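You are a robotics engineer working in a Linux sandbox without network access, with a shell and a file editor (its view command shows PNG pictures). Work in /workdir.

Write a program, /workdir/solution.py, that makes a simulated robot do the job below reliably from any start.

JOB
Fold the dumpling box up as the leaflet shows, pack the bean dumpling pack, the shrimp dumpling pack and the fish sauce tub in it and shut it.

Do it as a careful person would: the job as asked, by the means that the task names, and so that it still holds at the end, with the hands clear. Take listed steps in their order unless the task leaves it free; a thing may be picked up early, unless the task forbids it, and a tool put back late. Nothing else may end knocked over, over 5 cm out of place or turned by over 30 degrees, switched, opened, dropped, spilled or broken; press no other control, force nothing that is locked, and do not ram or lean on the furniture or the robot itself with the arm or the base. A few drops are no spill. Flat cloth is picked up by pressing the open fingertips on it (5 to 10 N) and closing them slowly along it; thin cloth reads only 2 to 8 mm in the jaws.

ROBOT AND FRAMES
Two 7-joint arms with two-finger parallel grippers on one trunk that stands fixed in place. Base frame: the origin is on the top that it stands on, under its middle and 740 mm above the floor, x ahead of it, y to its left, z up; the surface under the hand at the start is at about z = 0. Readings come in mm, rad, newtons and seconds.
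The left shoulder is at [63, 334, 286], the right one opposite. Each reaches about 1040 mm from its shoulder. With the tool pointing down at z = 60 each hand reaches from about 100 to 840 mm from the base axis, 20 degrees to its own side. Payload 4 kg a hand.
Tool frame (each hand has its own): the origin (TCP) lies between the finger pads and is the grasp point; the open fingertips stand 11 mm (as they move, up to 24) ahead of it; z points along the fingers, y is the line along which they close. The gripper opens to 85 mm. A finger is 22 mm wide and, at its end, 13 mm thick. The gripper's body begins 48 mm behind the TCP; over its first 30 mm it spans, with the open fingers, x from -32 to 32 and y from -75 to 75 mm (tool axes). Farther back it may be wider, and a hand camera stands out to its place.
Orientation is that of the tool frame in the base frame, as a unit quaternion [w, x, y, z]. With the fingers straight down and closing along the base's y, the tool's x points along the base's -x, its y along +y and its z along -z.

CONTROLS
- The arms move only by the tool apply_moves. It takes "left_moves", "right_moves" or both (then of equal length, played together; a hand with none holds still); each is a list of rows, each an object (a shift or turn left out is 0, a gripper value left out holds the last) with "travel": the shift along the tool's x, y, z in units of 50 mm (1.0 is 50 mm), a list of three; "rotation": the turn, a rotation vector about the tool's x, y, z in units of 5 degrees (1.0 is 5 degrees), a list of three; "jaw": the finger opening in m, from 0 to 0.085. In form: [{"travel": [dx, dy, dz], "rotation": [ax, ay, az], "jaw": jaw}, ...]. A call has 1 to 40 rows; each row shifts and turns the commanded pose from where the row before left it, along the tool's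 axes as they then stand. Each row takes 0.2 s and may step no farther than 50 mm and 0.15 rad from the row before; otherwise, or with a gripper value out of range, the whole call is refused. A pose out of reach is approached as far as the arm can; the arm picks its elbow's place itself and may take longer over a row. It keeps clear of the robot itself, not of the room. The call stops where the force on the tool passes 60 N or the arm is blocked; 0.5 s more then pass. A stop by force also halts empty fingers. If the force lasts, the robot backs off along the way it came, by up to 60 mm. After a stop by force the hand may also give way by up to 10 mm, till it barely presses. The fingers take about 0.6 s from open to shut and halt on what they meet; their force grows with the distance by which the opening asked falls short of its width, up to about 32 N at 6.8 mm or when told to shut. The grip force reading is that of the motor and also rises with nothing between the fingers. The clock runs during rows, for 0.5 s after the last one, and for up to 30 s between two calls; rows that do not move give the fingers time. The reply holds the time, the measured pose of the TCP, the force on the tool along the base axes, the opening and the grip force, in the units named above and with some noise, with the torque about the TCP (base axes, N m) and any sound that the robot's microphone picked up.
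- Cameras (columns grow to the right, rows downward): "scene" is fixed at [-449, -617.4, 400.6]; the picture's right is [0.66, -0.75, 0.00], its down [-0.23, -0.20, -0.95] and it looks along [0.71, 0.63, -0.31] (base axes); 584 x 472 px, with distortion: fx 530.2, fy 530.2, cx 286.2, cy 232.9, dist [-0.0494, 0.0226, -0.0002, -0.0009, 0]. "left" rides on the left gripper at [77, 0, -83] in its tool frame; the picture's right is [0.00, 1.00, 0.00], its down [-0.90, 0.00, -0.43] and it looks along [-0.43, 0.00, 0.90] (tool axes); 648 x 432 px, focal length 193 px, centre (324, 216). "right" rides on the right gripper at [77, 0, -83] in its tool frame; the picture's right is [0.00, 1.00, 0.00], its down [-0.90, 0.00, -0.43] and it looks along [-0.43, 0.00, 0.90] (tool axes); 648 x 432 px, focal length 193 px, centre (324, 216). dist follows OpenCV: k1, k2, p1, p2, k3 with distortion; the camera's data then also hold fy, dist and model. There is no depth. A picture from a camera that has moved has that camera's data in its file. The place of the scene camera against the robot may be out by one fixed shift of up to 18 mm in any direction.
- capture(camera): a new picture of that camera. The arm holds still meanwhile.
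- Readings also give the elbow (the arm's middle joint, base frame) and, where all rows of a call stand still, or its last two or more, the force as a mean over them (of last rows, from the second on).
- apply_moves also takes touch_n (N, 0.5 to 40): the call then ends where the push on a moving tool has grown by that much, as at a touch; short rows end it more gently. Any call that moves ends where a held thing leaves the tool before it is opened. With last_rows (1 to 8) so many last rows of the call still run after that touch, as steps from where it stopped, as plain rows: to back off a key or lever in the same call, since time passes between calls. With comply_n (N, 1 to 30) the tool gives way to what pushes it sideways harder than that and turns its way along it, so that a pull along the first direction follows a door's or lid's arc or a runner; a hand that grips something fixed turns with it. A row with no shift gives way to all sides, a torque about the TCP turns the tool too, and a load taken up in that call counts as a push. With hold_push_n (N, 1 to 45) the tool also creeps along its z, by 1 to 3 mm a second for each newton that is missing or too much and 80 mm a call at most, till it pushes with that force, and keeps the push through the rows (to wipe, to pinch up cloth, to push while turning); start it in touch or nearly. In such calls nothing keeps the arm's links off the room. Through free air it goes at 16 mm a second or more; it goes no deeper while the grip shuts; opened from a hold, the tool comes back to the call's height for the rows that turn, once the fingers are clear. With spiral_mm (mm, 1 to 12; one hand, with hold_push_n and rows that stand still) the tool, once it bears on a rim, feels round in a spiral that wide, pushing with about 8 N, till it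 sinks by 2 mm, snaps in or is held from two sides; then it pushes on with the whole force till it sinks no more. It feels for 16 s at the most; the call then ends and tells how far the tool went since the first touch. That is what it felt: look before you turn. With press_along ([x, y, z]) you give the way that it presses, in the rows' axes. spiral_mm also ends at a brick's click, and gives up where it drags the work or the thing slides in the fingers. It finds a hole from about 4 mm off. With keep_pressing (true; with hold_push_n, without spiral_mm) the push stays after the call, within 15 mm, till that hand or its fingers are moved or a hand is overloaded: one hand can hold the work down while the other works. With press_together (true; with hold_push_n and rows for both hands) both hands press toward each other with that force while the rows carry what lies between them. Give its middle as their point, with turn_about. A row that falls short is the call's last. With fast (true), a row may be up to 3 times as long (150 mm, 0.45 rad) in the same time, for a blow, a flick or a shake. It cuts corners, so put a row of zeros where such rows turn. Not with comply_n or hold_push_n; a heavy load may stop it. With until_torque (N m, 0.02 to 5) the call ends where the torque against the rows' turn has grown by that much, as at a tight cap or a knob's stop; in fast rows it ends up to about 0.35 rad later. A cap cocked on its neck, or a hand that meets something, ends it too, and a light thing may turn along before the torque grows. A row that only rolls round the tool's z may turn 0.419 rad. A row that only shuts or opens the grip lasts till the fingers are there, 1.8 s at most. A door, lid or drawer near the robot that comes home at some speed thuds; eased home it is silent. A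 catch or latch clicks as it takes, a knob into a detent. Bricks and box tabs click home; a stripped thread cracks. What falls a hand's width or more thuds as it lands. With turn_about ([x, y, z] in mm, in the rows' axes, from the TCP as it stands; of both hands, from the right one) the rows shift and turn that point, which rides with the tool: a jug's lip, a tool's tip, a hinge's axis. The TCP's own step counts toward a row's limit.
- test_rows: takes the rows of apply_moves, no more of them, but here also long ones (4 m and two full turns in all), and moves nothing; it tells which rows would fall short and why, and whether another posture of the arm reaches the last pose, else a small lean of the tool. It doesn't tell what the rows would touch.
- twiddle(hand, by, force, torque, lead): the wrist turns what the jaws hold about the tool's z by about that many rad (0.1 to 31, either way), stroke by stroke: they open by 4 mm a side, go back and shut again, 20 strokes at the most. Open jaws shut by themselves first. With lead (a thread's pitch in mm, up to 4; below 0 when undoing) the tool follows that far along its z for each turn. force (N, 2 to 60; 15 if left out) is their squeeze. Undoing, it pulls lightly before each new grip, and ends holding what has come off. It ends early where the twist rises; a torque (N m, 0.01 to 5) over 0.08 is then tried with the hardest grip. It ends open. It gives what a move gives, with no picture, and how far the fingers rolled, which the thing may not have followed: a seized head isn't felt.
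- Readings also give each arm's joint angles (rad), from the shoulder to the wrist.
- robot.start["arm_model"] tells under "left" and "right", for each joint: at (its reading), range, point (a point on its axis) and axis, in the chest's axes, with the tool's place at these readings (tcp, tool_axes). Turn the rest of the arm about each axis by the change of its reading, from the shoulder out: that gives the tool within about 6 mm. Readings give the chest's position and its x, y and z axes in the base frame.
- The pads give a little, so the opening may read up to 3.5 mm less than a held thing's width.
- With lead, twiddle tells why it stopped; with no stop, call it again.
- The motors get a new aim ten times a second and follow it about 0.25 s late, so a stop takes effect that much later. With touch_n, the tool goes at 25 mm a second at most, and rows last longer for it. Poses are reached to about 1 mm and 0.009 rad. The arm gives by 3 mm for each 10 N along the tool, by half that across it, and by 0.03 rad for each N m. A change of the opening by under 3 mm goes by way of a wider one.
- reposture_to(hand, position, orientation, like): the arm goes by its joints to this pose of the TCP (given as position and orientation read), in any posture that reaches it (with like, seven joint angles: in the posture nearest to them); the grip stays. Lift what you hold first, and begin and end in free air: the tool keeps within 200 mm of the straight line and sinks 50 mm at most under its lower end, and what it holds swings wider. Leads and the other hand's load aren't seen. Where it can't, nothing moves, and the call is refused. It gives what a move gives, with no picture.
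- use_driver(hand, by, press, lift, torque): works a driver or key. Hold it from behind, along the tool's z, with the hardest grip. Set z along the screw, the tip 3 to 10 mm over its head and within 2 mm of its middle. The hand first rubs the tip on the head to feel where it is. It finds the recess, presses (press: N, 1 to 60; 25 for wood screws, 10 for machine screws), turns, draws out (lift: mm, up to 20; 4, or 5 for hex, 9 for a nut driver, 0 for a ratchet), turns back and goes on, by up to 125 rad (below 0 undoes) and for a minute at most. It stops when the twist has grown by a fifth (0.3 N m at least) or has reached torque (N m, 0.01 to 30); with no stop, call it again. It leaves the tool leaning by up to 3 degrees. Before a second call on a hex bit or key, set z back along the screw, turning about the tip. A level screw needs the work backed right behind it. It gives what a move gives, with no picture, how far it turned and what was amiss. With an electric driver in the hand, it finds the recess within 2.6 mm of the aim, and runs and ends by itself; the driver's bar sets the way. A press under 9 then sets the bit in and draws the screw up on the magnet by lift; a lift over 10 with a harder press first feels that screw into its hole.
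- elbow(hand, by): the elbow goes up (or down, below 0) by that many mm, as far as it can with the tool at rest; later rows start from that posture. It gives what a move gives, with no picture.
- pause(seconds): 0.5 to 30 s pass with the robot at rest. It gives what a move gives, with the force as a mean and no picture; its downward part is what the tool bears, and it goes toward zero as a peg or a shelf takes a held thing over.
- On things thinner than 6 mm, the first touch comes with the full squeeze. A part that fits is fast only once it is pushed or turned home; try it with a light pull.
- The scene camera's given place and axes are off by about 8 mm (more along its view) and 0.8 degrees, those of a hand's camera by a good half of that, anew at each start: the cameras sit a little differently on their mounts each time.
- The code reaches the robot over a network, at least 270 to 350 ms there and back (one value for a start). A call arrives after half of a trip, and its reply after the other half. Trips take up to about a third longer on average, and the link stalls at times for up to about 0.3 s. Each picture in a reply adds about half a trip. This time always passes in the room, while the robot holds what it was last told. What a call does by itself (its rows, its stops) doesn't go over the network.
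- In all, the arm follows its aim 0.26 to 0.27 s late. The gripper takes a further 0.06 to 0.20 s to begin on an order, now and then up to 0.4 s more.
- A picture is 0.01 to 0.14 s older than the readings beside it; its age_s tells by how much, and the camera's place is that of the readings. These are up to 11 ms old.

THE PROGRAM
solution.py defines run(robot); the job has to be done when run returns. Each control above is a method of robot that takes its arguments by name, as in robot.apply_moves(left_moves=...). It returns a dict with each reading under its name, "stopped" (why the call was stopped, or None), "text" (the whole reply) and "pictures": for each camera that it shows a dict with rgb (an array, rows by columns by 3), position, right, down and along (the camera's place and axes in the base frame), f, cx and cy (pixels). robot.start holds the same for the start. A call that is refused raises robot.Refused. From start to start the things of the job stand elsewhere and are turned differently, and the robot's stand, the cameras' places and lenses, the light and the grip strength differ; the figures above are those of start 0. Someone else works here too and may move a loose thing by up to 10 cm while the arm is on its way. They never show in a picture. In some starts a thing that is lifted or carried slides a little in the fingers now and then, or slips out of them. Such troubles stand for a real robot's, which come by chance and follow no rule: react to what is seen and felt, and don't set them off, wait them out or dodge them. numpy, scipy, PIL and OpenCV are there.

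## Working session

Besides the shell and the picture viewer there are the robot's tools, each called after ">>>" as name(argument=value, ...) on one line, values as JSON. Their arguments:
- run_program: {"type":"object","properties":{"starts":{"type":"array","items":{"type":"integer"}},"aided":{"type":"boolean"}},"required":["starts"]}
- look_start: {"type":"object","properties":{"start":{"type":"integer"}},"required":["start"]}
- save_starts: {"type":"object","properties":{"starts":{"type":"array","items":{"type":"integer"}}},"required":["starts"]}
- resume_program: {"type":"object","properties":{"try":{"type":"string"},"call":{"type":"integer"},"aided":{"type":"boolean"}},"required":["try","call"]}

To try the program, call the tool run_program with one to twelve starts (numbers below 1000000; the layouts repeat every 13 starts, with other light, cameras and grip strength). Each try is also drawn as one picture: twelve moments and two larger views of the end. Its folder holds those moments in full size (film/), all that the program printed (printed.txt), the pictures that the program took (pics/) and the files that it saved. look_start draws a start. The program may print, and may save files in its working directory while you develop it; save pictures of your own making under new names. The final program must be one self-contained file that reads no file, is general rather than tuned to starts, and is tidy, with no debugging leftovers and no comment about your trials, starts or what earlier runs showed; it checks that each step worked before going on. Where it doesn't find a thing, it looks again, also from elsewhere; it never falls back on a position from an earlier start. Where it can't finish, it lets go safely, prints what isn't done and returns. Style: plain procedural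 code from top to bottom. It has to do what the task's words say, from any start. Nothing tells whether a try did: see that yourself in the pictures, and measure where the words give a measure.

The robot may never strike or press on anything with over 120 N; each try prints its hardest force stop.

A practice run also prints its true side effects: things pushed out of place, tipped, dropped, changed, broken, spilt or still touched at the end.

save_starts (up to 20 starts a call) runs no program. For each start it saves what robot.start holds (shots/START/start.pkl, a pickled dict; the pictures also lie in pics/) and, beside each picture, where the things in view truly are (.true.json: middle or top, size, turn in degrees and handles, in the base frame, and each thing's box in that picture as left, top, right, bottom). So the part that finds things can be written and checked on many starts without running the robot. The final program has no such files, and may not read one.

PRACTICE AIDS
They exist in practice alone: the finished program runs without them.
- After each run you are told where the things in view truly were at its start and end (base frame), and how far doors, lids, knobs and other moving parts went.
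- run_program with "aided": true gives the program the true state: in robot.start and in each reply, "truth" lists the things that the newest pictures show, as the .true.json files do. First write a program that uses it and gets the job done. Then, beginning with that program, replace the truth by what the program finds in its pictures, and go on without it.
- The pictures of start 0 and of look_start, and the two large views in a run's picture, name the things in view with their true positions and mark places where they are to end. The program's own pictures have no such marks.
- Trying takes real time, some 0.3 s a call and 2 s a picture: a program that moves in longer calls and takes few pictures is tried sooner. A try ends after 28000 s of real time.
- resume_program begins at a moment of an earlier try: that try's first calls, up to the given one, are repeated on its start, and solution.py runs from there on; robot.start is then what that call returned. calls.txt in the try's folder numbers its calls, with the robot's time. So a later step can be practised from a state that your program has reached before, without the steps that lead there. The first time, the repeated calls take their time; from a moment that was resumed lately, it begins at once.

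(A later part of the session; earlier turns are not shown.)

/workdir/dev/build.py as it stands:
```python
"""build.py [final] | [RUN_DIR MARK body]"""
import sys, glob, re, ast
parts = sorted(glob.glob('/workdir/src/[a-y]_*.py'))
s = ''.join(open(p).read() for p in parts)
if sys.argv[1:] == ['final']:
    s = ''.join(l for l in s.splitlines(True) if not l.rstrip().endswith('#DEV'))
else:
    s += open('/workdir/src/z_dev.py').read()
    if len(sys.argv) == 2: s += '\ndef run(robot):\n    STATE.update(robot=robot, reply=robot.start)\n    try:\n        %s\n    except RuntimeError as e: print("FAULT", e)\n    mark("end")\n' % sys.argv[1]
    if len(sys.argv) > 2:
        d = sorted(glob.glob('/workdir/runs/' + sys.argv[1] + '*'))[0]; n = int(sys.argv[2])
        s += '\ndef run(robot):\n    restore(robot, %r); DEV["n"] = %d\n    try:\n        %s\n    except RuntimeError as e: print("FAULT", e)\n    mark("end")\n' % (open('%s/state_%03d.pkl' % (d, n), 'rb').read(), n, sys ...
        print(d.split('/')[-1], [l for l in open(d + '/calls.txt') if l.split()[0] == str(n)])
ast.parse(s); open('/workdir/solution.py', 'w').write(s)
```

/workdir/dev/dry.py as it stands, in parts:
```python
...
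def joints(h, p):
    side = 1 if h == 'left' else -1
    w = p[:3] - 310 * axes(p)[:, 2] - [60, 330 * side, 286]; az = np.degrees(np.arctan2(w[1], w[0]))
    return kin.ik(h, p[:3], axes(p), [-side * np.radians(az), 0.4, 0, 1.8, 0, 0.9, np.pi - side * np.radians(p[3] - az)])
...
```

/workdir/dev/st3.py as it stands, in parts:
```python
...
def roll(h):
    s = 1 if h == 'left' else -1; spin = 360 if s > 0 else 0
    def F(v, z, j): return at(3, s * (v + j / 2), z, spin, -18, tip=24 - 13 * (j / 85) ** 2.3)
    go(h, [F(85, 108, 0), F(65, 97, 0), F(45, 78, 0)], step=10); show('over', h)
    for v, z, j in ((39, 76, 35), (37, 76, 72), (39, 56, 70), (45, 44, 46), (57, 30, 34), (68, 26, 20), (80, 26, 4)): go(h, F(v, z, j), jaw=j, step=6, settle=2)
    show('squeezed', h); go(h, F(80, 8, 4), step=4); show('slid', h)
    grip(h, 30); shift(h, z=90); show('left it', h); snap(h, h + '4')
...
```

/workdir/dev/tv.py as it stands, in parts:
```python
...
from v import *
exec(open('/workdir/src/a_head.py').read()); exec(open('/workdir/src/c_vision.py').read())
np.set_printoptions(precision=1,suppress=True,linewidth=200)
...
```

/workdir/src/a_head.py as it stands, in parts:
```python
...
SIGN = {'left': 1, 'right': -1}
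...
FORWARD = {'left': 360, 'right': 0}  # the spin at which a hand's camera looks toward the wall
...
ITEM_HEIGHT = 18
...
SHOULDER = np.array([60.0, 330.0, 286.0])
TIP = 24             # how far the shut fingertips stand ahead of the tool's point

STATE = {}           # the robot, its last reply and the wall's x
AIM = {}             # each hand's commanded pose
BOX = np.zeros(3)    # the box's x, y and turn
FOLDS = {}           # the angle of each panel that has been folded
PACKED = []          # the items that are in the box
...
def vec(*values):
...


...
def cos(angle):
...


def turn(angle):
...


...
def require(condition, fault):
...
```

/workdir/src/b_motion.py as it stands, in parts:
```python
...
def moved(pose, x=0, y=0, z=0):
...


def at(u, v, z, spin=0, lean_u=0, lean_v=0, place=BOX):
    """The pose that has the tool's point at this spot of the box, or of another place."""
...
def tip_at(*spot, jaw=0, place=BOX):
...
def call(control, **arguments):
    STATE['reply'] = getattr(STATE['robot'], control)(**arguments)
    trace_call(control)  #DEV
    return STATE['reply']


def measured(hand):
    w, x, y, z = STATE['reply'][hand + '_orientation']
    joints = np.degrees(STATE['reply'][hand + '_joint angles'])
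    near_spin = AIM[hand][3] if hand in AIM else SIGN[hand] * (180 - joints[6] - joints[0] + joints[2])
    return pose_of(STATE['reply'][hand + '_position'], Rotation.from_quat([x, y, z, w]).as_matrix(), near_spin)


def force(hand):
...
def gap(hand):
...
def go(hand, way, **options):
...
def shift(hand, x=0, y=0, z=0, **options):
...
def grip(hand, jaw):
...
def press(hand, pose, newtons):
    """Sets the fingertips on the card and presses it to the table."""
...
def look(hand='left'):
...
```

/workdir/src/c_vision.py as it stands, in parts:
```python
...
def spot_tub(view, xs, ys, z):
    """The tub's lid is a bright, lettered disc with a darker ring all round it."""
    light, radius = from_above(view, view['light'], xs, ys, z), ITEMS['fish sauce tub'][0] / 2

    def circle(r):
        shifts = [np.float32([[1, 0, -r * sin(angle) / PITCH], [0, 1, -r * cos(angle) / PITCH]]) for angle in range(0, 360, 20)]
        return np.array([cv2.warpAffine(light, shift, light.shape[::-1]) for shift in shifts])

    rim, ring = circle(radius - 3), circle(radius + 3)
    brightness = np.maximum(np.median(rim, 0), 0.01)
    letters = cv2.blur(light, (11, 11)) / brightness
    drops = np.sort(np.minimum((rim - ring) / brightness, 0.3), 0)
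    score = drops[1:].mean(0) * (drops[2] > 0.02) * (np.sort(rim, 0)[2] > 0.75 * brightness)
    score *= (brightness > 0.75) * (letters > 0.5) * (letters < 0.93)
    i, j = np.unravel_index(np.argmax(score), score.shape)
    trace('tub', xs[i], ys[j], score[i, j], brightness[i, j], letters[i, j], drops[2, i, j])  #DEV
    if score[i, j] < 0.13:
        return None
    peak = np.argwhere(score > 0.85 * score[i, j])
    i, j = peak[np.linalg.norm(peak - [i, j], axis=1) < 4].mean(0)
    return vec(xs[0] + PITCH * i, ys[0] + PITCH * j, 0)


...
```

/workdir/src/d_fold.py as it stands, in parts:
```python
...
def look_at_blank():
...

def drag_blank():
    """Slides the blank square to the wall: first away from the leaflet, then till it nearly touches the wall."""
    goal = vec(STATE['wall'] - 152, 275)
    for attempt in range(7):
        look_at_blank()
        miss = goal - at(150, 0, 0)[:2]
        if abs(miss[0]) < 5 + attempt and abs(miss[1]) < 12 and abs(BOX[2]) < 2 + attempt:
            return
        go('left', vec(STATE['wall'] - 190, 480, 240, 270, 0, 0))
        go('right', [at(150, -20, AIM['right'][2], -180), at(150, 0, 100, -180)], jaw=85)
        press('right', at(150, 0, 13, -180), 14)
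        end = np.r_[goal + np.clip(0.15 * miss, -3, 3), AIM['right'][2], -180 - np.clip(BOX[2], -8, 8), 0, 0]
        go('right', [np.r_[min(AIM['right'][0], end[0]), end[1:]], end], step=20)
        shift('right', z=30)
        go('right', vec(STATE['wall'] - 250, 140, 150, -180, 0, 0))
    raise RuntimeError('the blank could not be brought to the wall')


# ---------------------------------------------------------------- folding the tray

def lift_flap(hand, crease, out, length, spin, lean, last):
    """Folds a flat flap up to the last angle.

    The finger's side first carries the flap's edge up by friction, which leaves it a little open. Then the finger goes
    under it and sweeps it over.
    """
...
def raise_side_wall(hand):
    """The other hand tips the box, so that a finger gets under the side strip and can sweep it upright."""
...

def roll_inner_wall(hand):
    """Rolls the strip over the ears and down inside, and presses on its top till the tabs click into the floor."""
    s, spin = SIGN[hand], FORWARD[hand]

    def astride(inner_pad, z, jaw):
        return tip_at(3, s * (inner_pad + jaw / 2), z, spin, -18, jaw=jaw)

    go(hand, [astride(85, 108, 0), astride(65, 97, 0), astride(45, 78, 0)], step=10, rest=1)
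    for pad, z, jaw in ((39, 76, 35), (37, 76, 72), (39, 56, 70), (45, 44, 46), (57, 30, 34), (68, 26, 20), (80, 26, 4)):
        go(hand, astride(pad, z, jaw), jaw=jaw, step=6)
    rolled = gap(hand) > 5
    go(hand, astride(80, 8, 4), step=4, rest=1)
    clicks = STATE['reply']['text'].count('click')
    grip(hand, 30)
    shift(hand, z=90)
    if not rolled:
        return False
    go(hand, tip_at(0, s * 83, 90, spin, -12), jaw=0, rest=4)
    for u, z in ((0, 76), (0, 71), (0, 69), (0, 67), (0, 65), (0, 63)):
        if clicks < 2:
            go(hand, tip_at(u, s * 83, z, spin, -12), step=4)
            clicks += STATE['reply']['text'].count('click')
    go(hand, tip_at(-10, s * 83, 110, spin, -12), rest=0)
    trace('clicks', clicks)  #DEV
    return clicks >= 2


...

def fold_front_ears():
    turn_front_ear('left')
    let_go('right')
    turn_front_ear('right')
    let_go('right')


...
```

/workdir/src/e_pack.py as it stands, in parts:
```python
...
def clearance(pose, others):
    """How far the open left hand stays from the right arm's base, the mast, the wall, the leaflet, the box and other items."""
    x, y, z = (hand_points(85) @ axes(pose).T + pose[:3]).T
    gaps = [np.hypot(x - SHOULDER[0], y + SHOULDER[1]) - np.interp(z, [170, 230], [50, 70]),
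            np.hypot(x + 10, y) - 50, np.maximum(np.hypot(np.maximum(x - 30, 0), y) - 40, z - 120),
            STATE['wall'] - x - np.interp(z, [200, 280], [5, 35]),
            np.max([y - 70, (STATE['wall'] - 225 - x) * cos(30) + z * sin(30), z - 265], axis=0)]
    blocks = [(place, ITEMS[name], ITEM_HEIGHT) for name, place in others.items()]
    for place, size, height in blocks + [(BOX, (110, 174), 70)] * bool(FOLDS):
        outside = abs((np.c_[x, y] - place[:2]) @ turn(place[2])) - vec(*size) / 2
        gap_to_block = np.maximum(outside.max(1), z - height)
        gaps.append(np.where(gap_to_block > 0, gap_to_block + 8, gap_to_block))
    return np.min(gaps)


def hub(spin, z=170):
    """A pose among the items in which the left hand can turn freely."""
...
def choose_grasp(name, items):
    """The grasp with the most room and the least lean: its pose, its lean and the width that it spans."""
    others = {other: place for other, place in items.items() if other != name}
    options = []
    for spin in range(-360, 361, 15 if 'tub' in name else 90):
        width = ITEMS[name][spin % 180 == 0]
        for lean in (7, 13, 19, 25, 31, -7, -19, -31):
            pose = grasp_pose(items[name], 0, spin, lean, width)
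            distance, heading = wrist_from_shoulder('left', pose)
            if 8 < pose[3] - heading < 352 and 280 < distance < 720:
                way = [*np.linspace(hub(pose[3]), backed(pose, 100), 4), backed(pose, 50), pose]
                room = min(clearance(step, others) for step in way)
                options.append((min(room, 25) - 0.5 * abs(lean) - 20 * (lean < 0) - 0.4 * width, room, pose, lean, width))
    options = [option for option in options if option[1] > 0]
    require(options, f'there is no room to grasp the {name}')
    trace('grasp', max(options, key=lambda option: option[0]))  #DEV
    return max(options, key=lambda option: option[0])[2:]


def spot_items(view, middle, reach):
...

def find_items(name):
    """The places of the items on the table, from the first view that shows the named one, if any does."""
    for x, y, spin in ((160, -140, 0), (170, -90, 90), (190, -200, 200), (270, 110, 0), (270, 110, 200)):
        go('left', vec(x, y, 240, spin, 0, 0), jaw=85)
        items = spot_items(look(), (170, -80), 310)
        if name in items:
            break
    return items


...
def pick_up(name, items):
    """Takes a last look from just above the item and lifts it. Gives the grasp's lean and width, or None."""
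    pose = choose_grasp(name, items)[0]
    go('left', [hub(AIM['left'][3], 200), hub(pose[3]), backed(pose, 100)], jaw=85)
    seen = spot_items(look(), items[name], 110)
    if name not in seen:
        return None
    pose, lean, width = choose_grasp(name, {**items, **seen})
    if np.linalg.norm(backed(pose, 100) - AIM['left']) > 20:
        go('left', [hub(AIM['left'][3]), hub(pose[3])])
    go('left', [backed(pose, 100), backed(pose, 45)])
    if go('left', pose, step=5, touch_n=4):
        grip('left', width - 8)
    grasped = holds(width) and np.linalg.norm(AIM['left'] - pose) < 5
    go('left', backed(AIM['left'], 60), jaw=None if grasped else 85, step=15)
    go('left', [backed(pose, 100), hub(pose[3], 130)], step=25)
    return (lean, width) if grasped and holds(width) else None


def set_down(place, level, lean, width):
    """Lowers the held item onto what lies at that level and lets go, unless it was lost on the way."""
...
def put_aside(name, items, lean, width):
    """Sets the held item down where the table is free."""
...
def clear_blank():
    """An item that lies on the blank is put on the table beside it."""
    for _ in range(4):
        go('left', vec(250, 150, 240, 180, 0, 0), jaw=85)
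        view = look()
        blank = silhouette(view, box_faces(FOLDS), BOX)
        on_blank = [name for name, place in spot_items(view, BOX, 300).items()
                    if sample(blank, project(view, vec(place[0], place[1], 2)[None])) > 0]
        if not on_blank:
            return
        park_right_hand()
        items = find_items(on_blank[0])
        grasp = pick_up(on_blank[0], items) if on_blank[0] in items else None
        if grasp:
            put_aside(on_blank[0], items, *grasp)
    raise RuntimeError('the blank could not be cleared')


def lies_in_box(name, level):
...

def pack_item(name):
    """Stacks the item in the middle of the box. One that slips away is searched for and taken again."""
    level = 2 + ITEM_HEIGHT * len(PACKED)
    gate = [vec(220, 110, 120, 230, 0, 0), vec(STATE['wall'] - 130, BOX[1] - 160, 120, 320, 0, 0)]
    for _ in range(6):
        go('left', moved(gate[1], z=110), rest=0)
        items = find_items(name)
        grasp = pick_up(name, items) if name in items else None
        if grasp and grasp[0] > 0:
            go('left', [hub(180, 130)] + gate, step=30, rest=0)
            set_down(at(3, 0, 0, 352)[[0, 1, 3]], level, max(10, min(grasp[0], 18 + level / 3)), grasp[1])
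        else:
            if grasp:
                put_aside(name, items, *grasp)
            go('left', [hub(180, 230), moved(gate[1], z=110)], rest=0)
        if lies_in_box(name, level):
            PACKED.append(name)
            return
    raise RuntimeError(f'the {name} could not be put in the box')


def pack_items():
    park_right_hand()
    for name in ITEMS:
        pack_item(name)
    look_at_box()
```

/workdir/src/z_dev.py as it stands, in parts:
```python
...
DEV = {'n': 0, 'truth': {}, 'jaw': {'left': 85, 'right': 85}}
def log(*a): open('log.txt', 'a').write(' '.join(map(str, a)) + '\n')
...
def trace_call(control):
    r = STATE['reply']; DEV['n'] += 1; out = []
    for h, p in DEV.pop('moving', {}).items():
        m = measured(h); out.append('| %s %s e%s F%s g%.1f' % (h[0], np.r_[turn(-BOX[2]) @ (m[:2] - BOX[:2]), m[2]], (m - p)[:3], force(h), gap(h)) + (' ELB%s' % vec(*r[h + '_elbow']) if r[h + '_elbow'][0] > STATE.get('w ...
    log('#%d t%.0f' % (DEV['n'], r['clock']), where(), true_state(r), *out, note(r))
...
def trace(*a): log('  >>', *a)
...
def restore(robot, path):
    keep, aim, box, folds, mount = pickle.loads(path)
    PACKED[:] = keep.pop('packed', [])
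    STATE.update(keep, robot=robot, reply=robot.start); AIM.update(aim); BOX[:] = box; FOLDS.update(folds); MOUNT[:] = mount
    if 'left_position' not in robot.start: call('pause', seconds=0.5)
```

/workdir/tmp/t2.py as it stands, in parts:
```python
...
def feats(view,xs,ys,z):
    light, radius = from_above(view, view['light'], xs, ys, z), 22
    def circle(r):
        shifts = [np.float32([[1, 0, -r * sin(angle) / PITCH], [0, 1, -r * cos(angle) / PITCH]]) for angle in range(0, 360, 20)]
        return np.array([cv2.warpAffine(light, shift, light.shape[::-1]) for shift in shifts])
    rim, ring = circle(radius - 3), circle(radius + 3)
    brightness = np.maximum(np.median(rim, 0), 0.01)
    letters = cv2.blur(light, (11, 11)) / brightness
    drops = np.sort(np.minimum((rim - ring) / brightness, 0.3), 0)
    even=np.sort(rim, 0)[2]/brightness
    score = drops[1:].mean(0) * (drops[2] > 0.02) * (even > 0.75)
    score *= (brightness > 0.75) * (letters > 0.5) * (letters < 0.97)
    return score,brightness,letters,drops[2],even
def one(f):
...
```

View /workdir/tmp/a.png

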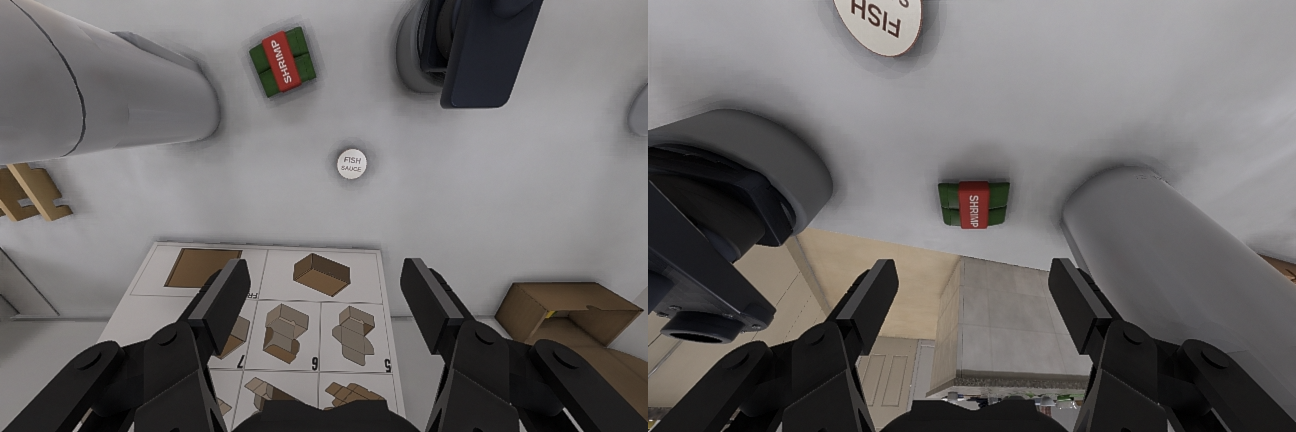

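```bash
cd /workdir; cp -r src tmp/src_050; python3 - <<'E'
def sub(f,a,b):
    s=open(f).read(); assert s.count(a)==1,(f,a,s.count(a)); open(f,'w').write(s.replace(a,b))
sub('src/a_head.py',"STATE = {}           # the robot, its last reply and the wall's x","STATE = {}           # the robot, its last reply, the clicks heard and the wall's x")
sub('src/b_motion.py',"""    trace_call(control)  #DEV""","""    STATE['clicks'] += STATE['reply']['text'].count('click')
    trace_call(control)  #DEV""")
sub('src/b_motion.py',"near_spin = AIM[hand][3] if hand in AIM else SIGN[hand] * (180 - joints[6] - joints[0] + joints[2])","near_spin = SIGN[hand] * (180 - joints[6] - joints[0] + joints[2])")
sub('src/y_run.py',"STATE.update(robot=robot, reply=robot.start)","STATE.update(robot=robot, reply=robot.start, clicks=0)")
sub('src/z_dev.py',"STATE.update(keep, robot=robot, reply=robot.start)","STATE.update(keep, robot=robot, reply=robot.start, clicks=0)")
sub('src/z_dev.py',"        m = measured(h); out.append(","        m = measured(h); j = np.degrees(r[h + '_joint angles']); d = SIGN[h] * (180 - j[6] - j[0] + j[2]) - p[3]\n        if abs(d) > 70 and not r['stopped']: log('SPIN', h, d, j)\n        out.append(")
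sub('dev/build.py',"STATE.update(robot=robot, reply=robot.start)","STATE.update(robot=robot, reply=robot.start, clicks=0)")
s=open('src/d_fold.py').read()
a=s.index('def roll_inner_wall'); b=s.index('def fold_front_ears')
s=s[:a]+'''def astride(hand, outer_pad, z, jaw, tilt=0):
    """The jaws across a side wall, with the tip of the outer pad so far out and at that height."""
    v, z = vec(outer_pad, z) + turn(-tilt) @ [-jaw / 2, 0]
    return tip_at(3, SIGN[hand] * v, z, FORWARD[hand], -18, SIGN[hand] * tilt, jaw=jaw)


def roll_inner_wall(hand):
    """One finger keeps the wall upright while the other rolls the strip over the ears and down inside."""
    go(hand, [astride(hand, 85, 108, 0), astride(hand, 76, 90, 0), astride(hand, 72, 76, 0)], step=10, rest=1)
    grip(hand, 60)
    stages = [(60, [(102, 76, 60), (103, 54, 60, 20)]), (60, [(88, 54, 60, 20), (88, 44, 60)]),
              (46, [(89, 38, 46)]), (34, [(89, 30, 34)]), (20, [(88, 26, 20)]), (4, [(84, 28, 4)])]
    for jaw, spots in stages:
        go(hand, [astride(hand, *spot) for spot in spots], jaw=jaw, step=6)
        if force(hand)[2] > 15 or (jaw == 60 and force(hand)[2] > 7):
            return False
    return gap(hand) > 5


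def seat_tabs(hand):
    """Strokes the doubled wall downward between the fingers, more firmly each time, till both tabs have clicked."""
    for jaw in (4, 3, 2):
        go(hand, astride(hand, 82 + jaw / 2, 8, jaw), step=4, rest=3)
        if STATE['clicks'] >= 2:
            return True
        grip(hand, 12)
        go(hand, astride(hand, 88, 30, 12))
        grip(hand, jaw - 1)
    return STATE['clicks'] >= 2


def fold_side(hand):
    raise_side_wall(hand)
    STATE['clicks'] = 0
    for _ in range(3):
        locked = roll_inner_wall(hand) and seat_tabs(hand)
        grip(hand, max(gap(hand), 30))
        shift(hand, z=150 - AIM[hand][2])
        trace('clicks', STATE['clicks'])  #DEV
        if locked:
            FOLDS.update({hand + ' wall': 90, hand + ' inner wall': 180, hand + ' front ear': 90})
            return
        go(hand, [astride(hand, 185, z, 0) for z in (150, 45)], jaw=0)
        go(hand, [astride(hand, v, z, 0) for v, z in ((140, 45), (103, 58), (100, 80))], step=12, rest=0)
    raise RuntimeError(f'the {hand} side wall did not lock')


'''+s[b:]
a=s.index('def drag_blank'); b=s.index('# ---------------------------------------------------------------- folding the tray')
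s=s[:a]+'''def drag_blank():
    """Slides the blank square to the wall: first away from the leaflet, then till it nearly touches the wall.

    It follows the fingers' twist only in part and only while it slides, so it is slid to and fro where it is askew.
    """
    goal = vec(STATE['wall'] - 152, 275)
    for attempt in range(8):
        look_at_blank()
        miss = goal - at(150, 0, 0)[:2]
        if abs(miss[0]) < 5 + attempt and abs(miss[1]) < 12 and abs(BOX[2]) < 2 + attempt:
            return
        go('left', vec(STATE['wall'] - 190, 480, 240, 270, 0, 0))
        go('right', [at(150, -20, AIM['right'][2], -180), at(150, 0, 100, -180)], jaw=85)
        press('right', at(150, 0, 13, -180), 14)
        start, end = AIM['right'], goal + np.clip(0.15 * miss, -3, 3)
        spots = [start[:2], vec(min(start[0], end[0]), end[1]), end] + [end - [60, 0], end] * int(max(BOX[2] + 4, 0) // 8)
        gone = np.cumsum(np.linalg.norm(np.diff(spots, axis=0), axis=1))
        spins = np.interp(gone, [0, gone[-1]], [start[3], -180 - np.clip(BOX[2], -8, 25)])
        go('right', [np.r_[spot, start[2], spin, 0, 0] for spot, spin in zip(spots[1:], spins)], step=20)
        shift('right', z=30)
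        go('right', vec(STATE['wall'] - 250, 140, 150, -180, 0, 0))
    raise RuntimeError('the blank could not be brought to the wall')


'''+s[b:]
open('src/d_fold.py','w').write(s)
E
python3 dev/build.py "get_ready(); find_blank(); feel_wall(); mark('drag'); drag_blank()"; sed -n 1,60p dev/dry2.py | cut -c1-220
```

```text
"""dry run: python3 dev/dry2.py WALL "body" -> prints moves with small clearance"""
import sys, glob, inspect
for f in sorted(glob.glob('/workdir/src/[a-y]_*.py')): exec(compile(open(f).read(), f.split('/')[-1], 'exec'))
np.set_printoptions(precision=0, suppress=True, linewidth=200)
WALL = STATE['wall'] = float(sys.argv[1]); LEAF = [297, 69] if WALL > 470 else [246, 4]; LIM = 10
src = open('/workdir/dev/dry.py').read()
exec(src[src.index('def boxes'):src.index('LEAF = [285')]); exec(src[src.index('sys.path.insert'):src.index('def move(')])
JAW = {'left': 85, 'right': 85}; SEEN = set()
def move(ways, jaw=None, step=40, rest=2, **kw):
    ways = {h: np.vstack([AIM[h], w]) for h, w in ways.items()}; worst = {}
    for h in ways:
        if jaw is not None: JAW[h] = jaw
    for i in range(len(next(iter(ways.values()))) - 1):
        for t in (0.33, 0.67, 1):
            for h, w in ways.items(): AIM[h] = w[i] + t * (w[i+1] - w[i])
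            for k, v in check(AIM).items():
                if k == 'hands' or k[0] in [h[0] for h in ways]: worst[k] = min(worst.get(k, 1e9), v)
    bad = {k: round(v) for k, v in worst.items() if v < (-20 if 'j7' in k else LIM) and not k.endswith('tab')}
    if bad: print([f'{f.function}:{f.lineno}' for f in inspect.stack() if f.filename[1] == '_' and f.filename[0] > 'c'][::-1], bad)
    return True
def take_posture(h, p): AIM[h] = p
def bear(h, d, n, first=0, most=8): shift(h, *vec(*d) * min(first, 3)); return n
def nop(*a, **k): pass
trace = mark = look = nop
def find_box(pose):
    go("left", pose, jaw=85)
    if NEXT: BOX[:] = NEXT.pop(0)
NEXT = []
def panel_angle(*a): return 90
def gap(h): return 7
def measured(h): return AIM[h]
def force(h): return -5 * np.ones(3) * [1, -SIGN[h] , 0]
STATE['reply'] = {'text': 'click click'}
AIM.update(left=vec(280, 150, 260, 180, 0, 0), right=vec(270, -330, 320, -180, 0, 0))
exec(sys.argv[2])
```

```bash
cd /workdir; python3 - <<'E'
def sub(f,a,b):
    s=open(f).read(); assert s.count(a)==1,(f,a,s.count(a)); open(f,'w').write(s.replace(a,b))
sub('src/d_fold.py',"int(max(BOX[2] + 4, 0) // 8)","round(abs(BOX[2]) / 8)")
sub('src/d_fold.py',"np.clip(BOX[2], -8, 25)","np.clip(0.6 * BOX[2], -8, 8)")
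sub('dev/dry2.py',"STATE['reply'] = {'text': 'click click'}","STATE['reply'] = {'text': 'click click'}; STATE['clicks'] = 2")
# packing
sub('src/c_vision.py',"(letters < 0.93)","(letters < 0.97)")
sub('src/c_vision.py',"""    i, j = np.unravel_index(np.argmax(score), score.shape)
""","""    score *= (xs[:, None] < STATE['wall'] - LEAFLET[0]) | (ys > LEAFLET[1])
    i, j = np.unravel_index(np.argmax(score), score.shape)
""")
sub('src/a_head.py',"TIP = 24 ","LEAFLET = (225, 70)  # its stand keeps within this distance of the wall, and to the right of this y\nTIP = 24 ")
sub('src/e_pack.py',"np.max([y - 70, (STATE['wall'] - 225 - x) * cos(30)","np.max([y - LEAFLET[1], (STATE['wall'] - LEAFLET[0] - x) * cos(30)")
E
for w in 500 450; do python3 dev/dry2.py $w "BOX[:]=(WALL-54,345+1.1*(500-WALL),0); FOLDS.update({'back wall':90,'front wall':90}); AIM['left']=front_wall_pose('left',-50.5,57); AIM['right']=front_wall_pose('right',-55,65,125)
raise_side_wall('right'); roll_inner_wall('right'); STATE['clicks']=0; seat_tabs('right'); shift('right',z=110); hand='right'; go(hand, [astride(hand, 185, z, 0) for z in (150, 45)], jaw=0); go(hand, [astride(hand, v, z, 0) for v, z in ((140, 45), (103, 58), (100, 80))]); go(hand,astride(hand,90,150,30)); hold_front_wall('right'); let_go('left'); raise_side_wall('left'); roll_inner_wall('left'); seat_tabs('left')"; echo; done; python3 dev/build.py "get_ready(); find_blank(); feel_wall(); mark('drag'); drag_blank()"
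```

```text
['seat_tabs:277'] {'l-j7': -27}
['seat_tabs:280'] {'l-j7': -27}
['seat_tabs:277'] {'l-j7': -27}
['seat_tabs:280'] {'l-j7': -27}
['seat_tabs:277'] {'l-j7': -27}
['seat_tabs:280'] {'l-j7': -27}
```

>>> run_program(starts=[4,9,2], aided=true)

```text
start 4: the program ran to its end; ended at 140 s after 53 calls; force stops 0; side effects: none; picture: runs/051_start4/film.png
truly, at the start (base frame, mm): dumpling box middle [51.0, 160.0, 1.0], turned -54.0 degrees; bean dumpling pack middle [43.0, -212.0, 9.0], turned 77.0 degrees; dumpling box inside top [54.0, 162.0, 2.0], turned -54.0 degrees; shrimp dumpling pack middle [182.0, -133.0, 9.0], turned -177.0 degrees; fish sauce tub middle [148.0, -301.0, 9.0], turned 4.0 degrees; leaflet middle [362.0, -221.0, 133.0], turned -85.0 degrees; dumpling box right lid wing middle [253.0, 178.0, 1.0], turned to 0.0 degrees (shut 90.0, open 0.0); cross slat middle [169.0, -585.0, 15.0], turned 0.0 degrees; dumpling box right back ear middle [183.0, 123.0, 1.0], turned to 0.0 degrees (shut 90.0, open 0.0); dumpling box right inner wall middle [163.0, 4.0, 1.0], turned to 0.0 degrees (shut 90.0, open 0.0); dumpling box right wall top middle [142.0, 33.0, 1.0], turned to 0.0 degrees (shut 90.0, open 0.0); dumpling box right outer wall middle [121.0, 62.0, 1.0], turned to -0.0 degrees (shut 90.0, open 0.0); cross slat middle [169.0, -641.0, 15.0], turned 0.0 degrees; dumpling box lid middle [192.0, 261.0, 1.0], turned to -0.0 degrees (shut 90.0, open 0.0); dumpling box tuck flap middle [259.0, 310.0, 1.0], turned to -0.0 degrees (shut 90.0, open 0.0); dumpling box back wall middle [122.0, 211.0, 1.0], turned to -0.0 degrees (shut 90.0, open 0.0)
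truly, at the end (base frame, mm): dumpling box middle [198.0, 278.0, 1.0], turned -90.0 degrees; bean dumpling pack middle [43.0, -212.0, 9.0], turned 77.0 degrees; dumpling box inside top [202.0, 278.0, 2.0], turned -90.0 degrees; shrimp dumpling pack middle [182.0, -133.0, 9.0], turned -177.0 degrees; fish sauce tub middle [148.0, -301.0, 9.0], turned 4.0 degrees; dumpling box right back ear middle [285.0, 172.0, 1.0], turned to 0.7 degrees (shut 90.0, open 0.0); dumpling box right wall top middle [200.0, 122.0, 1.0], turned to -0.0 degrees (shut 90.0, open 0.0); dumpling box right outer wall middle [199.0, 158.0, 1.0], turned to 0.0 degrees (shut 90.0, open 0.0); dumpling box right inner wall middle [200.0, 86.0, 1.0], turned to 0.0 degrees (shut 90.0, open 0.0); dumpling box right lid wing middle [374.0, 177.0, 1.0], turned to 0.8 degrees (shut 90.0, open 0.0); dumpling box right front ear middle [114.0, 171.0, 1.0], turned to 0.1 degrees (shut 90.0, open 0.0); dumpling box back wall middle [286.0, 279.0, 1.0], turned to -0.1 degrees (shut 90.0, open 0.0); dumpling box lid middle [372.0, 280.0, 1.0], turned to 0.0 degrees (shut 90.0, open 0.0); dumpling box left back ear middle [283.0, 386.0, 1.0], turned to 0.6 degrees (shut 90.0, open 0.0); dumpling box front wall middle [111.0, 278.0, 1.0], turned to 0.1 degrees (shut 90.0, open 0.0); dumpling box left lid wing middle [372.0, 383.0, 1.0], turned to 0.6 degrees (shut 90.0, open 0.0)
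truly, parts that move: dumpling box right lid wing turns from 90 (shut) to 0 (open) degrees: 0 at the start, 0 to 0.8 on the way, 0.8 at the end; dumpling box right back ear turns from 90 (shut) to 0 (open) degrees: 0 at the start, 0 to 0.7 on the way, 0.7 at the end; dumpling box right inner wall turns from 90 (shut) to 0 (open) degrees: 0 at the start, 0 to 0 on the way, 0 at the end; dumpling box right wall top turns from 90 (shut) to 0 (open) degrees: 0 at the start, 0 to 0 on the way, -0 at the end; dumpling box right outer wall turns from 90 (shut) to 0 (open) degrees: -0 at the start, -0 to -0 on the way, 0 at the end; dumpling box lid turns from 90 (shut) to 0 (open) degrees: -0 at the start, -0 to 0.1 on the way, 0 at the end; dumpling box tuck flap turns from 90 (shut) to 0 (open) degrees: -0 at the start, -0 to 0.9 on the way, 0.8 at the end; dumpling box back wall turns from 90 (shut) to 0 (open) degrees: -0 at the start, -0.1 to -0 on the way, -0.1 at the end

start 9: the program ran to its end; ended at 113 s after 39 calls; force stops 0; side effects: none; picture: runs/051_start9/film.png
truly, at the start (base frame, mm): dumpling box middle [150.0, 163.0, 1.0], turned -70.0 degrees; bean dumpling pack middle [8.0, -183.0, 9.0], turned -171.0 degrees; dumpling box inside top [154.0, 164.0, 2.0], turned -70.0 degrees; shrimp dumpling pack middle [190.0, -103.0, 9.0], turned 21.0 degrees; fish sauce tub middle [102.0, -209.0, 9.0], turned 138.0 degrees; leaflet middle [370.0, -218.0, 133.0], turned -92.0 degrees; dumpling box tuck flap middle [391.0, 252.0, 1.0], turned to -0.0 degrees (shut 90.0, open 0.0); dumpling box lid middle [313.0, 223.0, 1.0], turned to -0.0 degrees (shut 90.0, open 0.0); dumpling box right lid wing middle [349.0, 126.0, 1.0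], turned to 0.0 degrees (shut 90.0, open 0.0); dumpling box left lid wing middle [278.0, 320.0, 1.0], turned to 0.0 degrees (shut 90.0, open 0.0); dumpling box back wall middle [232.0, 193.0, 1.0], turned to -0.0 degrees (shut 90.0, open 0.0); dumpling box right back ear middle [268.0, 92.0, 1.0], turned to 0.0 degrees (shut 90.0, open 0.0); dumpling box left back ear middle [194.0, 293.0, 1.0], turned to 0.0 degrees (shut 90.0, open 0.0); dumpling box right outer wall middle [191.0, 50.0, 1.0], turned to -0.0 degrees (shut 90.0, open 0.0); dumpling box right inner wall middle [216.0, -17.0, 1.0], turned to 0.0 degrees (shut 90.0, open 0.0); dumpling box right wall top middle [204.0, 16.0, 1.0], turned to 0.0 degrees (shut 90.0, open 0.0)
truly, at the end (base frame, mm): dumpling box middle [196.0, 274.0, 1.0], turned -89.0 degrees; bean dumpling pack middle [8.0, -183.0, 9.0], turned -171.0 degrees; dumpling box inside top [200.0, 274.0, 2.0], turned -89.0 degrees; shrimp dumpling pack middle [190.0, -103.0, 9.0], turned 21.0 degrees; fish sauce tub middle [102.0, -209.0, 9.0], turned 138.0 degrees; dumpling box right back ear middle [284.0, 168.0, 1.0], turned to 0.9 degrees (shut 90.0, open 0.0); dumpling box right outer wall middle [198.0, 154.0, 1.0], turned to -0.0 degrees (shut 90.0, open 0.0); dumpling box right wall top middle [199.0, 118.0, 1.0], turned to 0.0 degrees (shut 90.0, open 0.0); dumpling box right inner wall middle [199.0, 82.0, 1.0], turned to 0.0 degrees (shut 90.0, open 0.0); dumpling box right lid wing middle [372.0, 174.0, 1.0], turned to 0.8 degrees (shut 90.0, open 0.0); dumpling box back wall middle [283.0, 275.0, 1.0], turned to -0.1 degrees (shut 90.0, open 0.0); dumpling box right front ear middle [112.0, 165.0, 1.0], turned to 0.0 degrees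 (shut 90.0, open 0.0); dumpling box lid middle [370.0, 277.0, 1.0], turned to 0.0 degrees (shut 90.0, open 0.0); dumpling box left back ear middle [280.0, 383.0, 1.0], turned to 0.6 degrees (shut 90.0, open 0.0); dumpling box front wall middle [109.0, 272.0, 1.0], turned to 0.1 degrees (shut 90.0, open 0.0); dumpling box left lid wing middle [368.0, 380.0, 1.0], turned to 0.7 degrees (shut 90.0, open 0.0)
truly, parts that move: dumpling box tuck flap turns from 90 (shut) to 0 (open) degrees: -0 at the start, -0 to 0.9 on the way, 0.9 at the end; dumpling box lid turns from 90 (shut) to 0 (open) degrees: -0 at the start, -0 to 0.1 on the way, 0 at the end; dumpling box right lid wing turns from 90 (shut) to 0 (open) degrees: 0 at the start, 0 to 0.8 on the way, 0.8 at the end; dumpling box left lid wing turns from 90 (shut) to 0 (open) degrees: 0 at the start, 0 to 0.7 on the way, 0.7 at the end; dumpling box back wall turns from 90 (shut) to 0 (open) degrees: -0 at the start, -0.1 to -0 on the way, -0.1 at the end; dumpling box right back ear turns from 90 (shut) to 0 (open) degrees: 0 at the start, 0 to 0.9 on the way, 0.9 at the end; dumpling box left back ear turns from 90 (shut) to 0 (open) degrees: 0 at the start, 0 to 0.6 on the way, 0.6 at the end; dumpling box right outer wall turns from 90 (shut) to 0 (open) degrees: -0 at the start, -0 to -0 on the way, -0 at the end

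start 2: the program ran to its end; ended at 105 s after 37 calls; force stops 0; side effects: none; picture: runs/051_start2/film.png
truly, at the start (base frame, mm): dumpling box middle [70.0, 164.0, 1.0], turned -109.0 degrees; bean dumpling pack middle [114.0, -64.0, 9.0], turned -71.0 degrees; dumpling box inside top [74.0, 163.0, 2.0], turned -109.0 degrees; shrimp dumpling pack middle [121.0, -166.0, 9.0], turned -157.0 degrees; fish sauce tub middle [9.0, -230.0, 9.0], turned -99.0 degrees; leaflet middle [343.0, -206.0, 133.0], turned -90.0 degrees; dumpling box left lid wing middle [268.0, 206.0, 1.0], turned to 0.0 degrees (shut 90.0, open 0.0); dumpling box tuck flap middle [314.0, 82.0, 1.0], turned to -0.0 degrees (shut 90.0, open 0.0); dumpling box lid middle [235.0, 109.0, 1.0], turned to -0.0 degrees (shut 90.0, open 0.0); dumpling box left back ear middle [186.0, 238.0, 1.0], turned to 0.0 degrees (shut 90.0, open 0.0); dumpling box back wall middle [153.0, 136.0, 1.0], turned to -0.0 degrees (shut 90.0, open 0.0); dumpling box right lid wing middle [203.0, 11.0, 1.0], turned to 0.0 degrees (shut 90.0, open 0.0); dumpling box left outer wall middle [108.0, 278.0, 1.0], turned to -0.0 degrees (shut 90.0, open 0.0); dumpling box left wall top middle [120.0, 312.0, 1.0], turned to 0.0 degrees (shut 90.0, open 0.0); dumpling box left inner wall middle [131.0, 346.0, 1.0], turned to 0.0 degrees (shut 90.0, open 0.0); dumpling box right back ear middle [117.0, 35.0, 1.0], turned to 0.0 degrees (shut 90.0, open 0.0)
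truly, at the end (base frame, mm): dumpling box middle [149.0, 269.0, 1.0], turned -89.0 degrees; bean dumpling pack middle [114.0, -64.0, 9.0], turned -71.0 degrees; dumpling box inside top [153.0, 269.0, 2.0], turned -89.0 degrees; shrimp dumpling pack middle [121.0, -166.0, 9.0], turned -157.0 degrees; fish sauce tub middle [9.0, -230.0, 9.0], turned -99.0 degrees; dumpling box right back ear middle [236.0, 163.0, 1.0], turned to 0.6 degrees (shut 90.0, open 0.0); dumpling box right outer wall middle [151.0, 149.0, 1.0], turned to -0.0 degrees (shut 90.0, open 0.0); dumpling box right wall top middle [151.0, 113.0, 1.0], turned to 0.1 degrees (shut 90.0, open 0.0); dumpling box right inner wall middle [152.0, 77.0, 1.0], turned to 0.0 degrees (shut 90.0, open 0.0); dumpling box right lid wing middle [325.0, 168.0, 1.0], turned to 0.6 degrees (shut 90.0, open 0.0); dumpling box right front ear middle [65.0, 161.0, 1.0], turned to 0.1 degrees (shut 90.0, open 0.0); dumpling box back wall middle [237.0, 270.0, 1.0], turned to -0.0 degrees (shut 90.0, open 0.0); dumpling box lid middle [323.0, 271.0, 1.0], turned to 0.0 degrees (shut 90.0, open 0.0); dumpling box front wall middle [62.0, 268.0, 1.0], turned to 0.0 degrees (shut 90.0, open 0.0); dumpling box left back ear middle [234.0, 377.0, 1.0], turned to 0.6 degrees (shut 90.0, open 0.0); dumpling box left lid wing middle [322.0, 374.0, 1.0], turned to 0.4 degrees (shut 90.0, open 0.0)
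truly, parts that move: dumpling box left lid wing turns from 90 (shut) to 0 (open) degrees: 0 at the start, 0 to 0.4 on the way, 0.4 at the end; dumpling box tuck flap turns from 90 (shut) to 0 (open) degrees: -0 at the start, -0 to 0.8 on the way, 0.6 at the end; dumpling box lid turns from 90 (shut) to 0 (open) degrees: -0 at the start, -0 to 0.1 on the way, 0 at the end; dumpling box left back ear turns from 90 (shut) to 0 (open) degrees: 0 at the start, 0 to 0.6 on the way, 0.6 at the end; dumpling box back wall turns from 90 (shut) to 0 (open) degrees: -0 at the start, -0.1 to -0 on the way, -0 at the end; dumpling box right lid wing turns from 90 (shut) to 0 (open) degrees: 0 at the start, 0 to 0.6 on the way, 0.6 at the end; dumpling box left outer wall turns from 90 (shut) to 0 (open) degrees: -0 at the start, -0 to -0 on the way, 0 at the end; dumpling box left wall top turns from 90 (shut) to 0 (open) degrees: 0 at the start, 0 to 0 on the way, -0 at the end
```

```bash
cd /workdir; python3 - <<'E'
def sub(f,a,b):
    s=open(f).read(); assert s.count(a)==1,(f,a,s.count(a)); open(f,'w').write(s.replace(a,b))
f='src/e_pack.py'
sub(f,'"""The grasp with the most room and the least lean: its pose, its lean and the width that it spans."""','"""The grasp with the most room and the least lean (its pose, its lean and the width that it spans), or None."""')
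sub(f,"""    require(options, f'there is no room to grasp the {name}')
    trace('grasp', max(options, key=lambda option: option[0]))  #DEV
    return max(options, key=lambda option: option[0])[2:]
""","""    trace('grasp', options and max(options, key=lambda option: option[0]))  #DEV
    return max(options, key=lambda option: option[0])[2:] if options else None
""")
sub(f,'''def find_items(name):
    """The places of the items on the table, from the first view that shows the named one, if any does."""
    for x, y, spin in ((160, -140, 0), (170, -90, 90), (190, -200, 200), (270, 110, 0), (270, 110, 200)):
        go('left', vec(x, y, 240, spin, 0, 0), jaw=85)
        items = spot_items(look(), (170, -80), 310)
        if name in items:
            break
    return items
''','''def find_items(name, attempt):
    """The places of the items on the table, from a view that shows the named one. Each attempt begins at another view."""
    viewpoints = [(160, -140, 0), (170, -90, 90), (190, -200, 200), (270, 110, 200), (270, 110, 0)]
    for x, y, spin in np.roll(viewpoints, -attempt, 0):
        go('left', vec(x, y, 240, spin, 0, 0), jaw=85)
        items = spot_items(look(), (170, -80), 310)
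        if name in items and choose_grasp(name, items):
            return items
    return None
''')
sub(f,"""    if name not in seen:
        return None
    pose, lean, width = choose_grasp(name, {**items, **seen})
""","""    grasp = name in seen and choose_grasp(name, {**items, **seen})
    if not grasp:
        go('left', hub(pose[3]))
        return None
    pose, lean, width = grasp
""")
sub(f,"""    for _ in range(4):
        go('left', vec(250, 150, 240, 180, 0, 0), jaw=85)""","""    for attempt in range(5):
        go('left', vec(250, 150, 240, 180, 0, 0), jaw=85)""")
sub(f,"""        items = find_items(on_blank[0])
        grasp = pick_up(on_blank[0], items) if on_blank[0] in items else None
""","""        items = find_items(on_blank[0], attempt)
        grasp = items and pick_up(on_blank[0], items)
""")
s=open(f).read(); a=s.index('def pack_item(name)'); b=s.index('def pack_items')
s=s[:a]+'''def pack_item(name):
    """Carries the item low over the table and stacks it in the box. One that slips away is searched for and taken again."""
    level = 2 + ITEM_HEIGHT * len(PACKED)
    for attempt in range(7):
        beside_box = vec(STATE['wall'] - 130, BOX[1] - 175, 230, 320, 0, 0)
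        go('left', beside_box, rest=0)
        items = find_items(name, attempt)
        grasp = items and pick_up(name, items)
        if grasp and grasp[0] > 0:
            go('left', [hub(180, 75), vec(220, 110, 75, 230, 0, 0), moved(beside_box, z=-155), moved(beside_box, z=-110)], step=30, rest=0)
            set_down(at(3, 0, 0, 352)[[0, 1, 3]], level, max(10, min(grasp[0], 18 + level / 3)), grasp[1])
        else:
            if grasp:
                put_aside(name, items, *grasp)
            go('left', [hub(180, 230), beside_box], rest=0)
        if lies_in_box(name, level):
            PACKED.append(name)
            return
    raise RuntimeError(f'the {name} could not be put in the box')


'''+s[b:]
open(f,'w').write(s)
E
cat tmp/dry_pack.py; for l in 2 9; do for w in 500 450; do python3 dev/dry2.py $w "LAY=$l; exec(open('tmp/dry_pack.py').read()); pack_items()" | sort | uniq -c; echo; done; done; python3 dev/build.py 050_start0 159 "fold_sides()"
```

```text
import plan
T=plan.truth(LAY)
PL={n:vec(*T[n]['centre'][:2],T[n]['yaw']*('pack' in n)) for n in ITEMS}
def spot_items(v,m,r): return {n:p for n,p in PL.items() if n not in PACKED}
def spot_item(*a): return 1
def holds(w): return True
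def trace(*a):
    if a[0]=='grasp': print('   ',a[1][1:])
BOX[:]=WALL-54,345+1.1*(500-WALL),0
AIM.update(left=vec(WALL-135,BOX[1]+60,240,270,0,0),right=backed(front_wall_pose('right'),75))
      3     (np.float64(23.9242962826241), array([   7., -228.,   26.,  -45.,   -5.,    5.]), 7, 44)
      3     (np.float64(31.321718082803613), array([115., -66.,  24., 109.,   2.,  -7.]), 7, 54)
      3     (np.float64(67.77869068284294), array([ 123., -165.,   24.,  203.,    6.,    3.]), 7, 54)

      3     (np.float64(23.9242962826241), array([   7., -228.,   26.,  -45.,   -5.,    5.]), 7, 44)
      3     (np.float64(31.321718082803613), array([115., -66.,  24., 109.,   2.,  -7.]), 7, 54)
      3     (np.float64(37.94997383646259), array([ 123., -165.,   24.,  203.,    6.,    3.]), 7, 54)

      3     (np.float64(23.18416335661243), array([   6., -183.,   24.,    9.,   -7.,   -1.]), 7, 54)
      3     (np.float64(34.52989041853148), array([ 101., -207.,   26.,  -75.,   -2.,    7.]), 7, 44)
      3     (np.float64(55.65948088896946), array([ 188., -104.,   24.,   21.,   -7.,   -3.]), 7, 54)

      3     (np.float64(12.358210699747524), array([ 188., -104.,   24.,   21.,   -7.,   -3.]), 7, 54)
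      3     (np.float64(23.18416335661243), array([   6., -183.,   24.,    9.,   -7.,   -1.]), 7, 54)
      3     (np.float64(34.52989041853148), array([ 101., -207.,   26.,  -75.,   -2.,    7.]), 7, 44)

050_start0 ['159 370.1 s apply_moves\n']
```

>>> resume_program(try="050_start0", call=159, aided=true)

```text
start 0: the program ran to its end; ended at 495 s after 51 calls; force stops 0; side effects: none; picture: runs/052_start0/film.png
truly, at the start (base frame, mm): dumpling box middle [168.0, 161.0, 1.0], turned -90.0 degrees; bean dumpling pack middle [183.0, -280.0, 9.0], turned 75.0 degrees; dumpling box inside top [172.0, 161.0, 2.0], turned -90.0 degrees; shrimp dumpling pack middle [122.0, -185.0, 9.0], turned 179.0 degrees; fish sauce tub middle [15.0, -201.0, 9.0], turned -102.0 degrees; dumpling box right lid wing middle [342.0, 58.0, 1.0], turned to 0.0 degrees (shut 90.0, open 0.0); leaflet middle [394.0, -228.0, 133.0], turned -89.0 degrees; dumpling box right back ear middle [254.0, 54.0, 1.0], turned to 0.0 degrees (shut 90.0, open 0.0); dumpling box lid middle [341.0, 161.0, 1.0], turned to -0.0 degrees (shut 90.0, open 0.0); dumpling box tuck flap middle [425.0, 162.0, 1.0], turned to -0.0 degrees (shut 90.0, open 0.0); dumpling box back wall middle [255.0, 161.0, 1.0], turned to -0.0 degrees (shut 90.0, open 0.0); dumpling box right outer wall middle [168.0, 41.0, 1.0], turned to -0.0 degrees (shut 90.0, open 0.0); dumpling box right wall top middle [168.0, 4.0, 1.0], turned to 0.0 degrees (shut 90.0, open 0.0); dumpling box right inner wall middle [168.0, -31.0, 1.0], turned to 0.0 degrees (shut 90.0, open 0.0); dumpling box left lid wing middle [342.0, 264.0, 1.0], turned to 0.0 degrees (shut 90.0, open 0.0); dumpling box left back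 ear middle [253.0, 268.0, 1.0], turned to 0.0 degrees (shut 90.0, open 0.0)
truly, at the end (base frame, mm): dumpling box middle [445.0, 344.0, 1.0], turned -90.0 degrees; dumpling box inside top [449.0, 344.0, 2.0], turned -90.0 degrees; shrimp dumpling pack middle [122.0, -185.0, 9.0], turned 179.0 degrees; fish sauce tub middle [15.0, -201.0, 9.0], turned -102.0 degrees; dumpling box right wall top middle [445.0, 260.0, 69.0], turned to 88.5 degrees (shut 90.0, open 0.0); dumpling box right inner wall middle [445.0, 263.0, 36.0], turned to 90.9 degrees (shut 90.0, open 0.0); dumpling box right outer wall middle [445.0, 258.0, 35.0], turned to 89.6 degrees (shut 90.0, open 0.0); dumpling box front wall middle [391.0, 344.0, 35.0], turned to 88.9 degrees (shut 90.0, open 0.0); dumpling box right lid wing middle [498.0, 241.0, 122.0], turned to 0.4 degrees (shut 90.0, open 0.0); dumpling box lid middle [498.0, 344.0, 121.0], turned to 0.6 degrees (shut 90.0, open 0.0); dumpling box tuck flap middle [496.0, 344.0, 205.0], turned to 0.4 degrees (shut 90.0, open 0.0); dumpling box back wall middle [498.0, 344.0, 35.0], turned to 90.1 degrees (shut 90.0, open 0.0); dumpling box left wall top middle [445.0, 428.0, 69.0], turned to 89.7 degrees (shut 90.0, open 0.0); dumpling box left front ear middle [414.0, 428.0, 34.0], turned to 89.5 degrees (shut 90.0, open 0.0); dumpling box left lid wing middle [497.0, 447.0, 122.0], turned to 1.2 degrees (shut 90.0, open 0.0); dumpling box left inner wall middle [445.0, 426.0, 36.0], turned to 90.6 degrees (shut 90.0, open 0.0)
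truly, parts that move: dumpling box right lid wing turns from 90 (shut) to 0 (open) degrees: 0 at the start, 0 to 0.6 on the way, 0.4 at the end; dumpling box right back ear turns from 90 (shut) to 0 (open) degrees: 0 at the start, 0 to 172 on the way, 89.5 at the end; dumpling box lid turns from 90 (shut) to 0 (open) degrees: -0 at the start, -0 to 1.1 on the way, 0.6 at the end; dumpling box tuck flap turns from 90 (shut) to 0 (open) degrees: -0 at the start, -0 to 0.9 on the way, 0.4 at the end; dumpling box back wall turns from 90 (shut) to 0 (open) degrees: -0 at the start, -0.1 to 90.3 on the way, 90.1 at the end; dumpling box right outer wall turns from 90 (shut) to 0 (open) degrees: -0 at the start, -0.2 to 90.4 on the way, 89.6 at the end; dumpling box right wall top turns from 90 (shut) to 0 (open) degrees: 0 at the start, 0 to 103 on the way, 88.5 at the end; dumpling box right inner wall turns from 90 (shut) to 0 (open) degrees: 0 at the start, 0 to 105.9 on the way, 90.9 at the end
```

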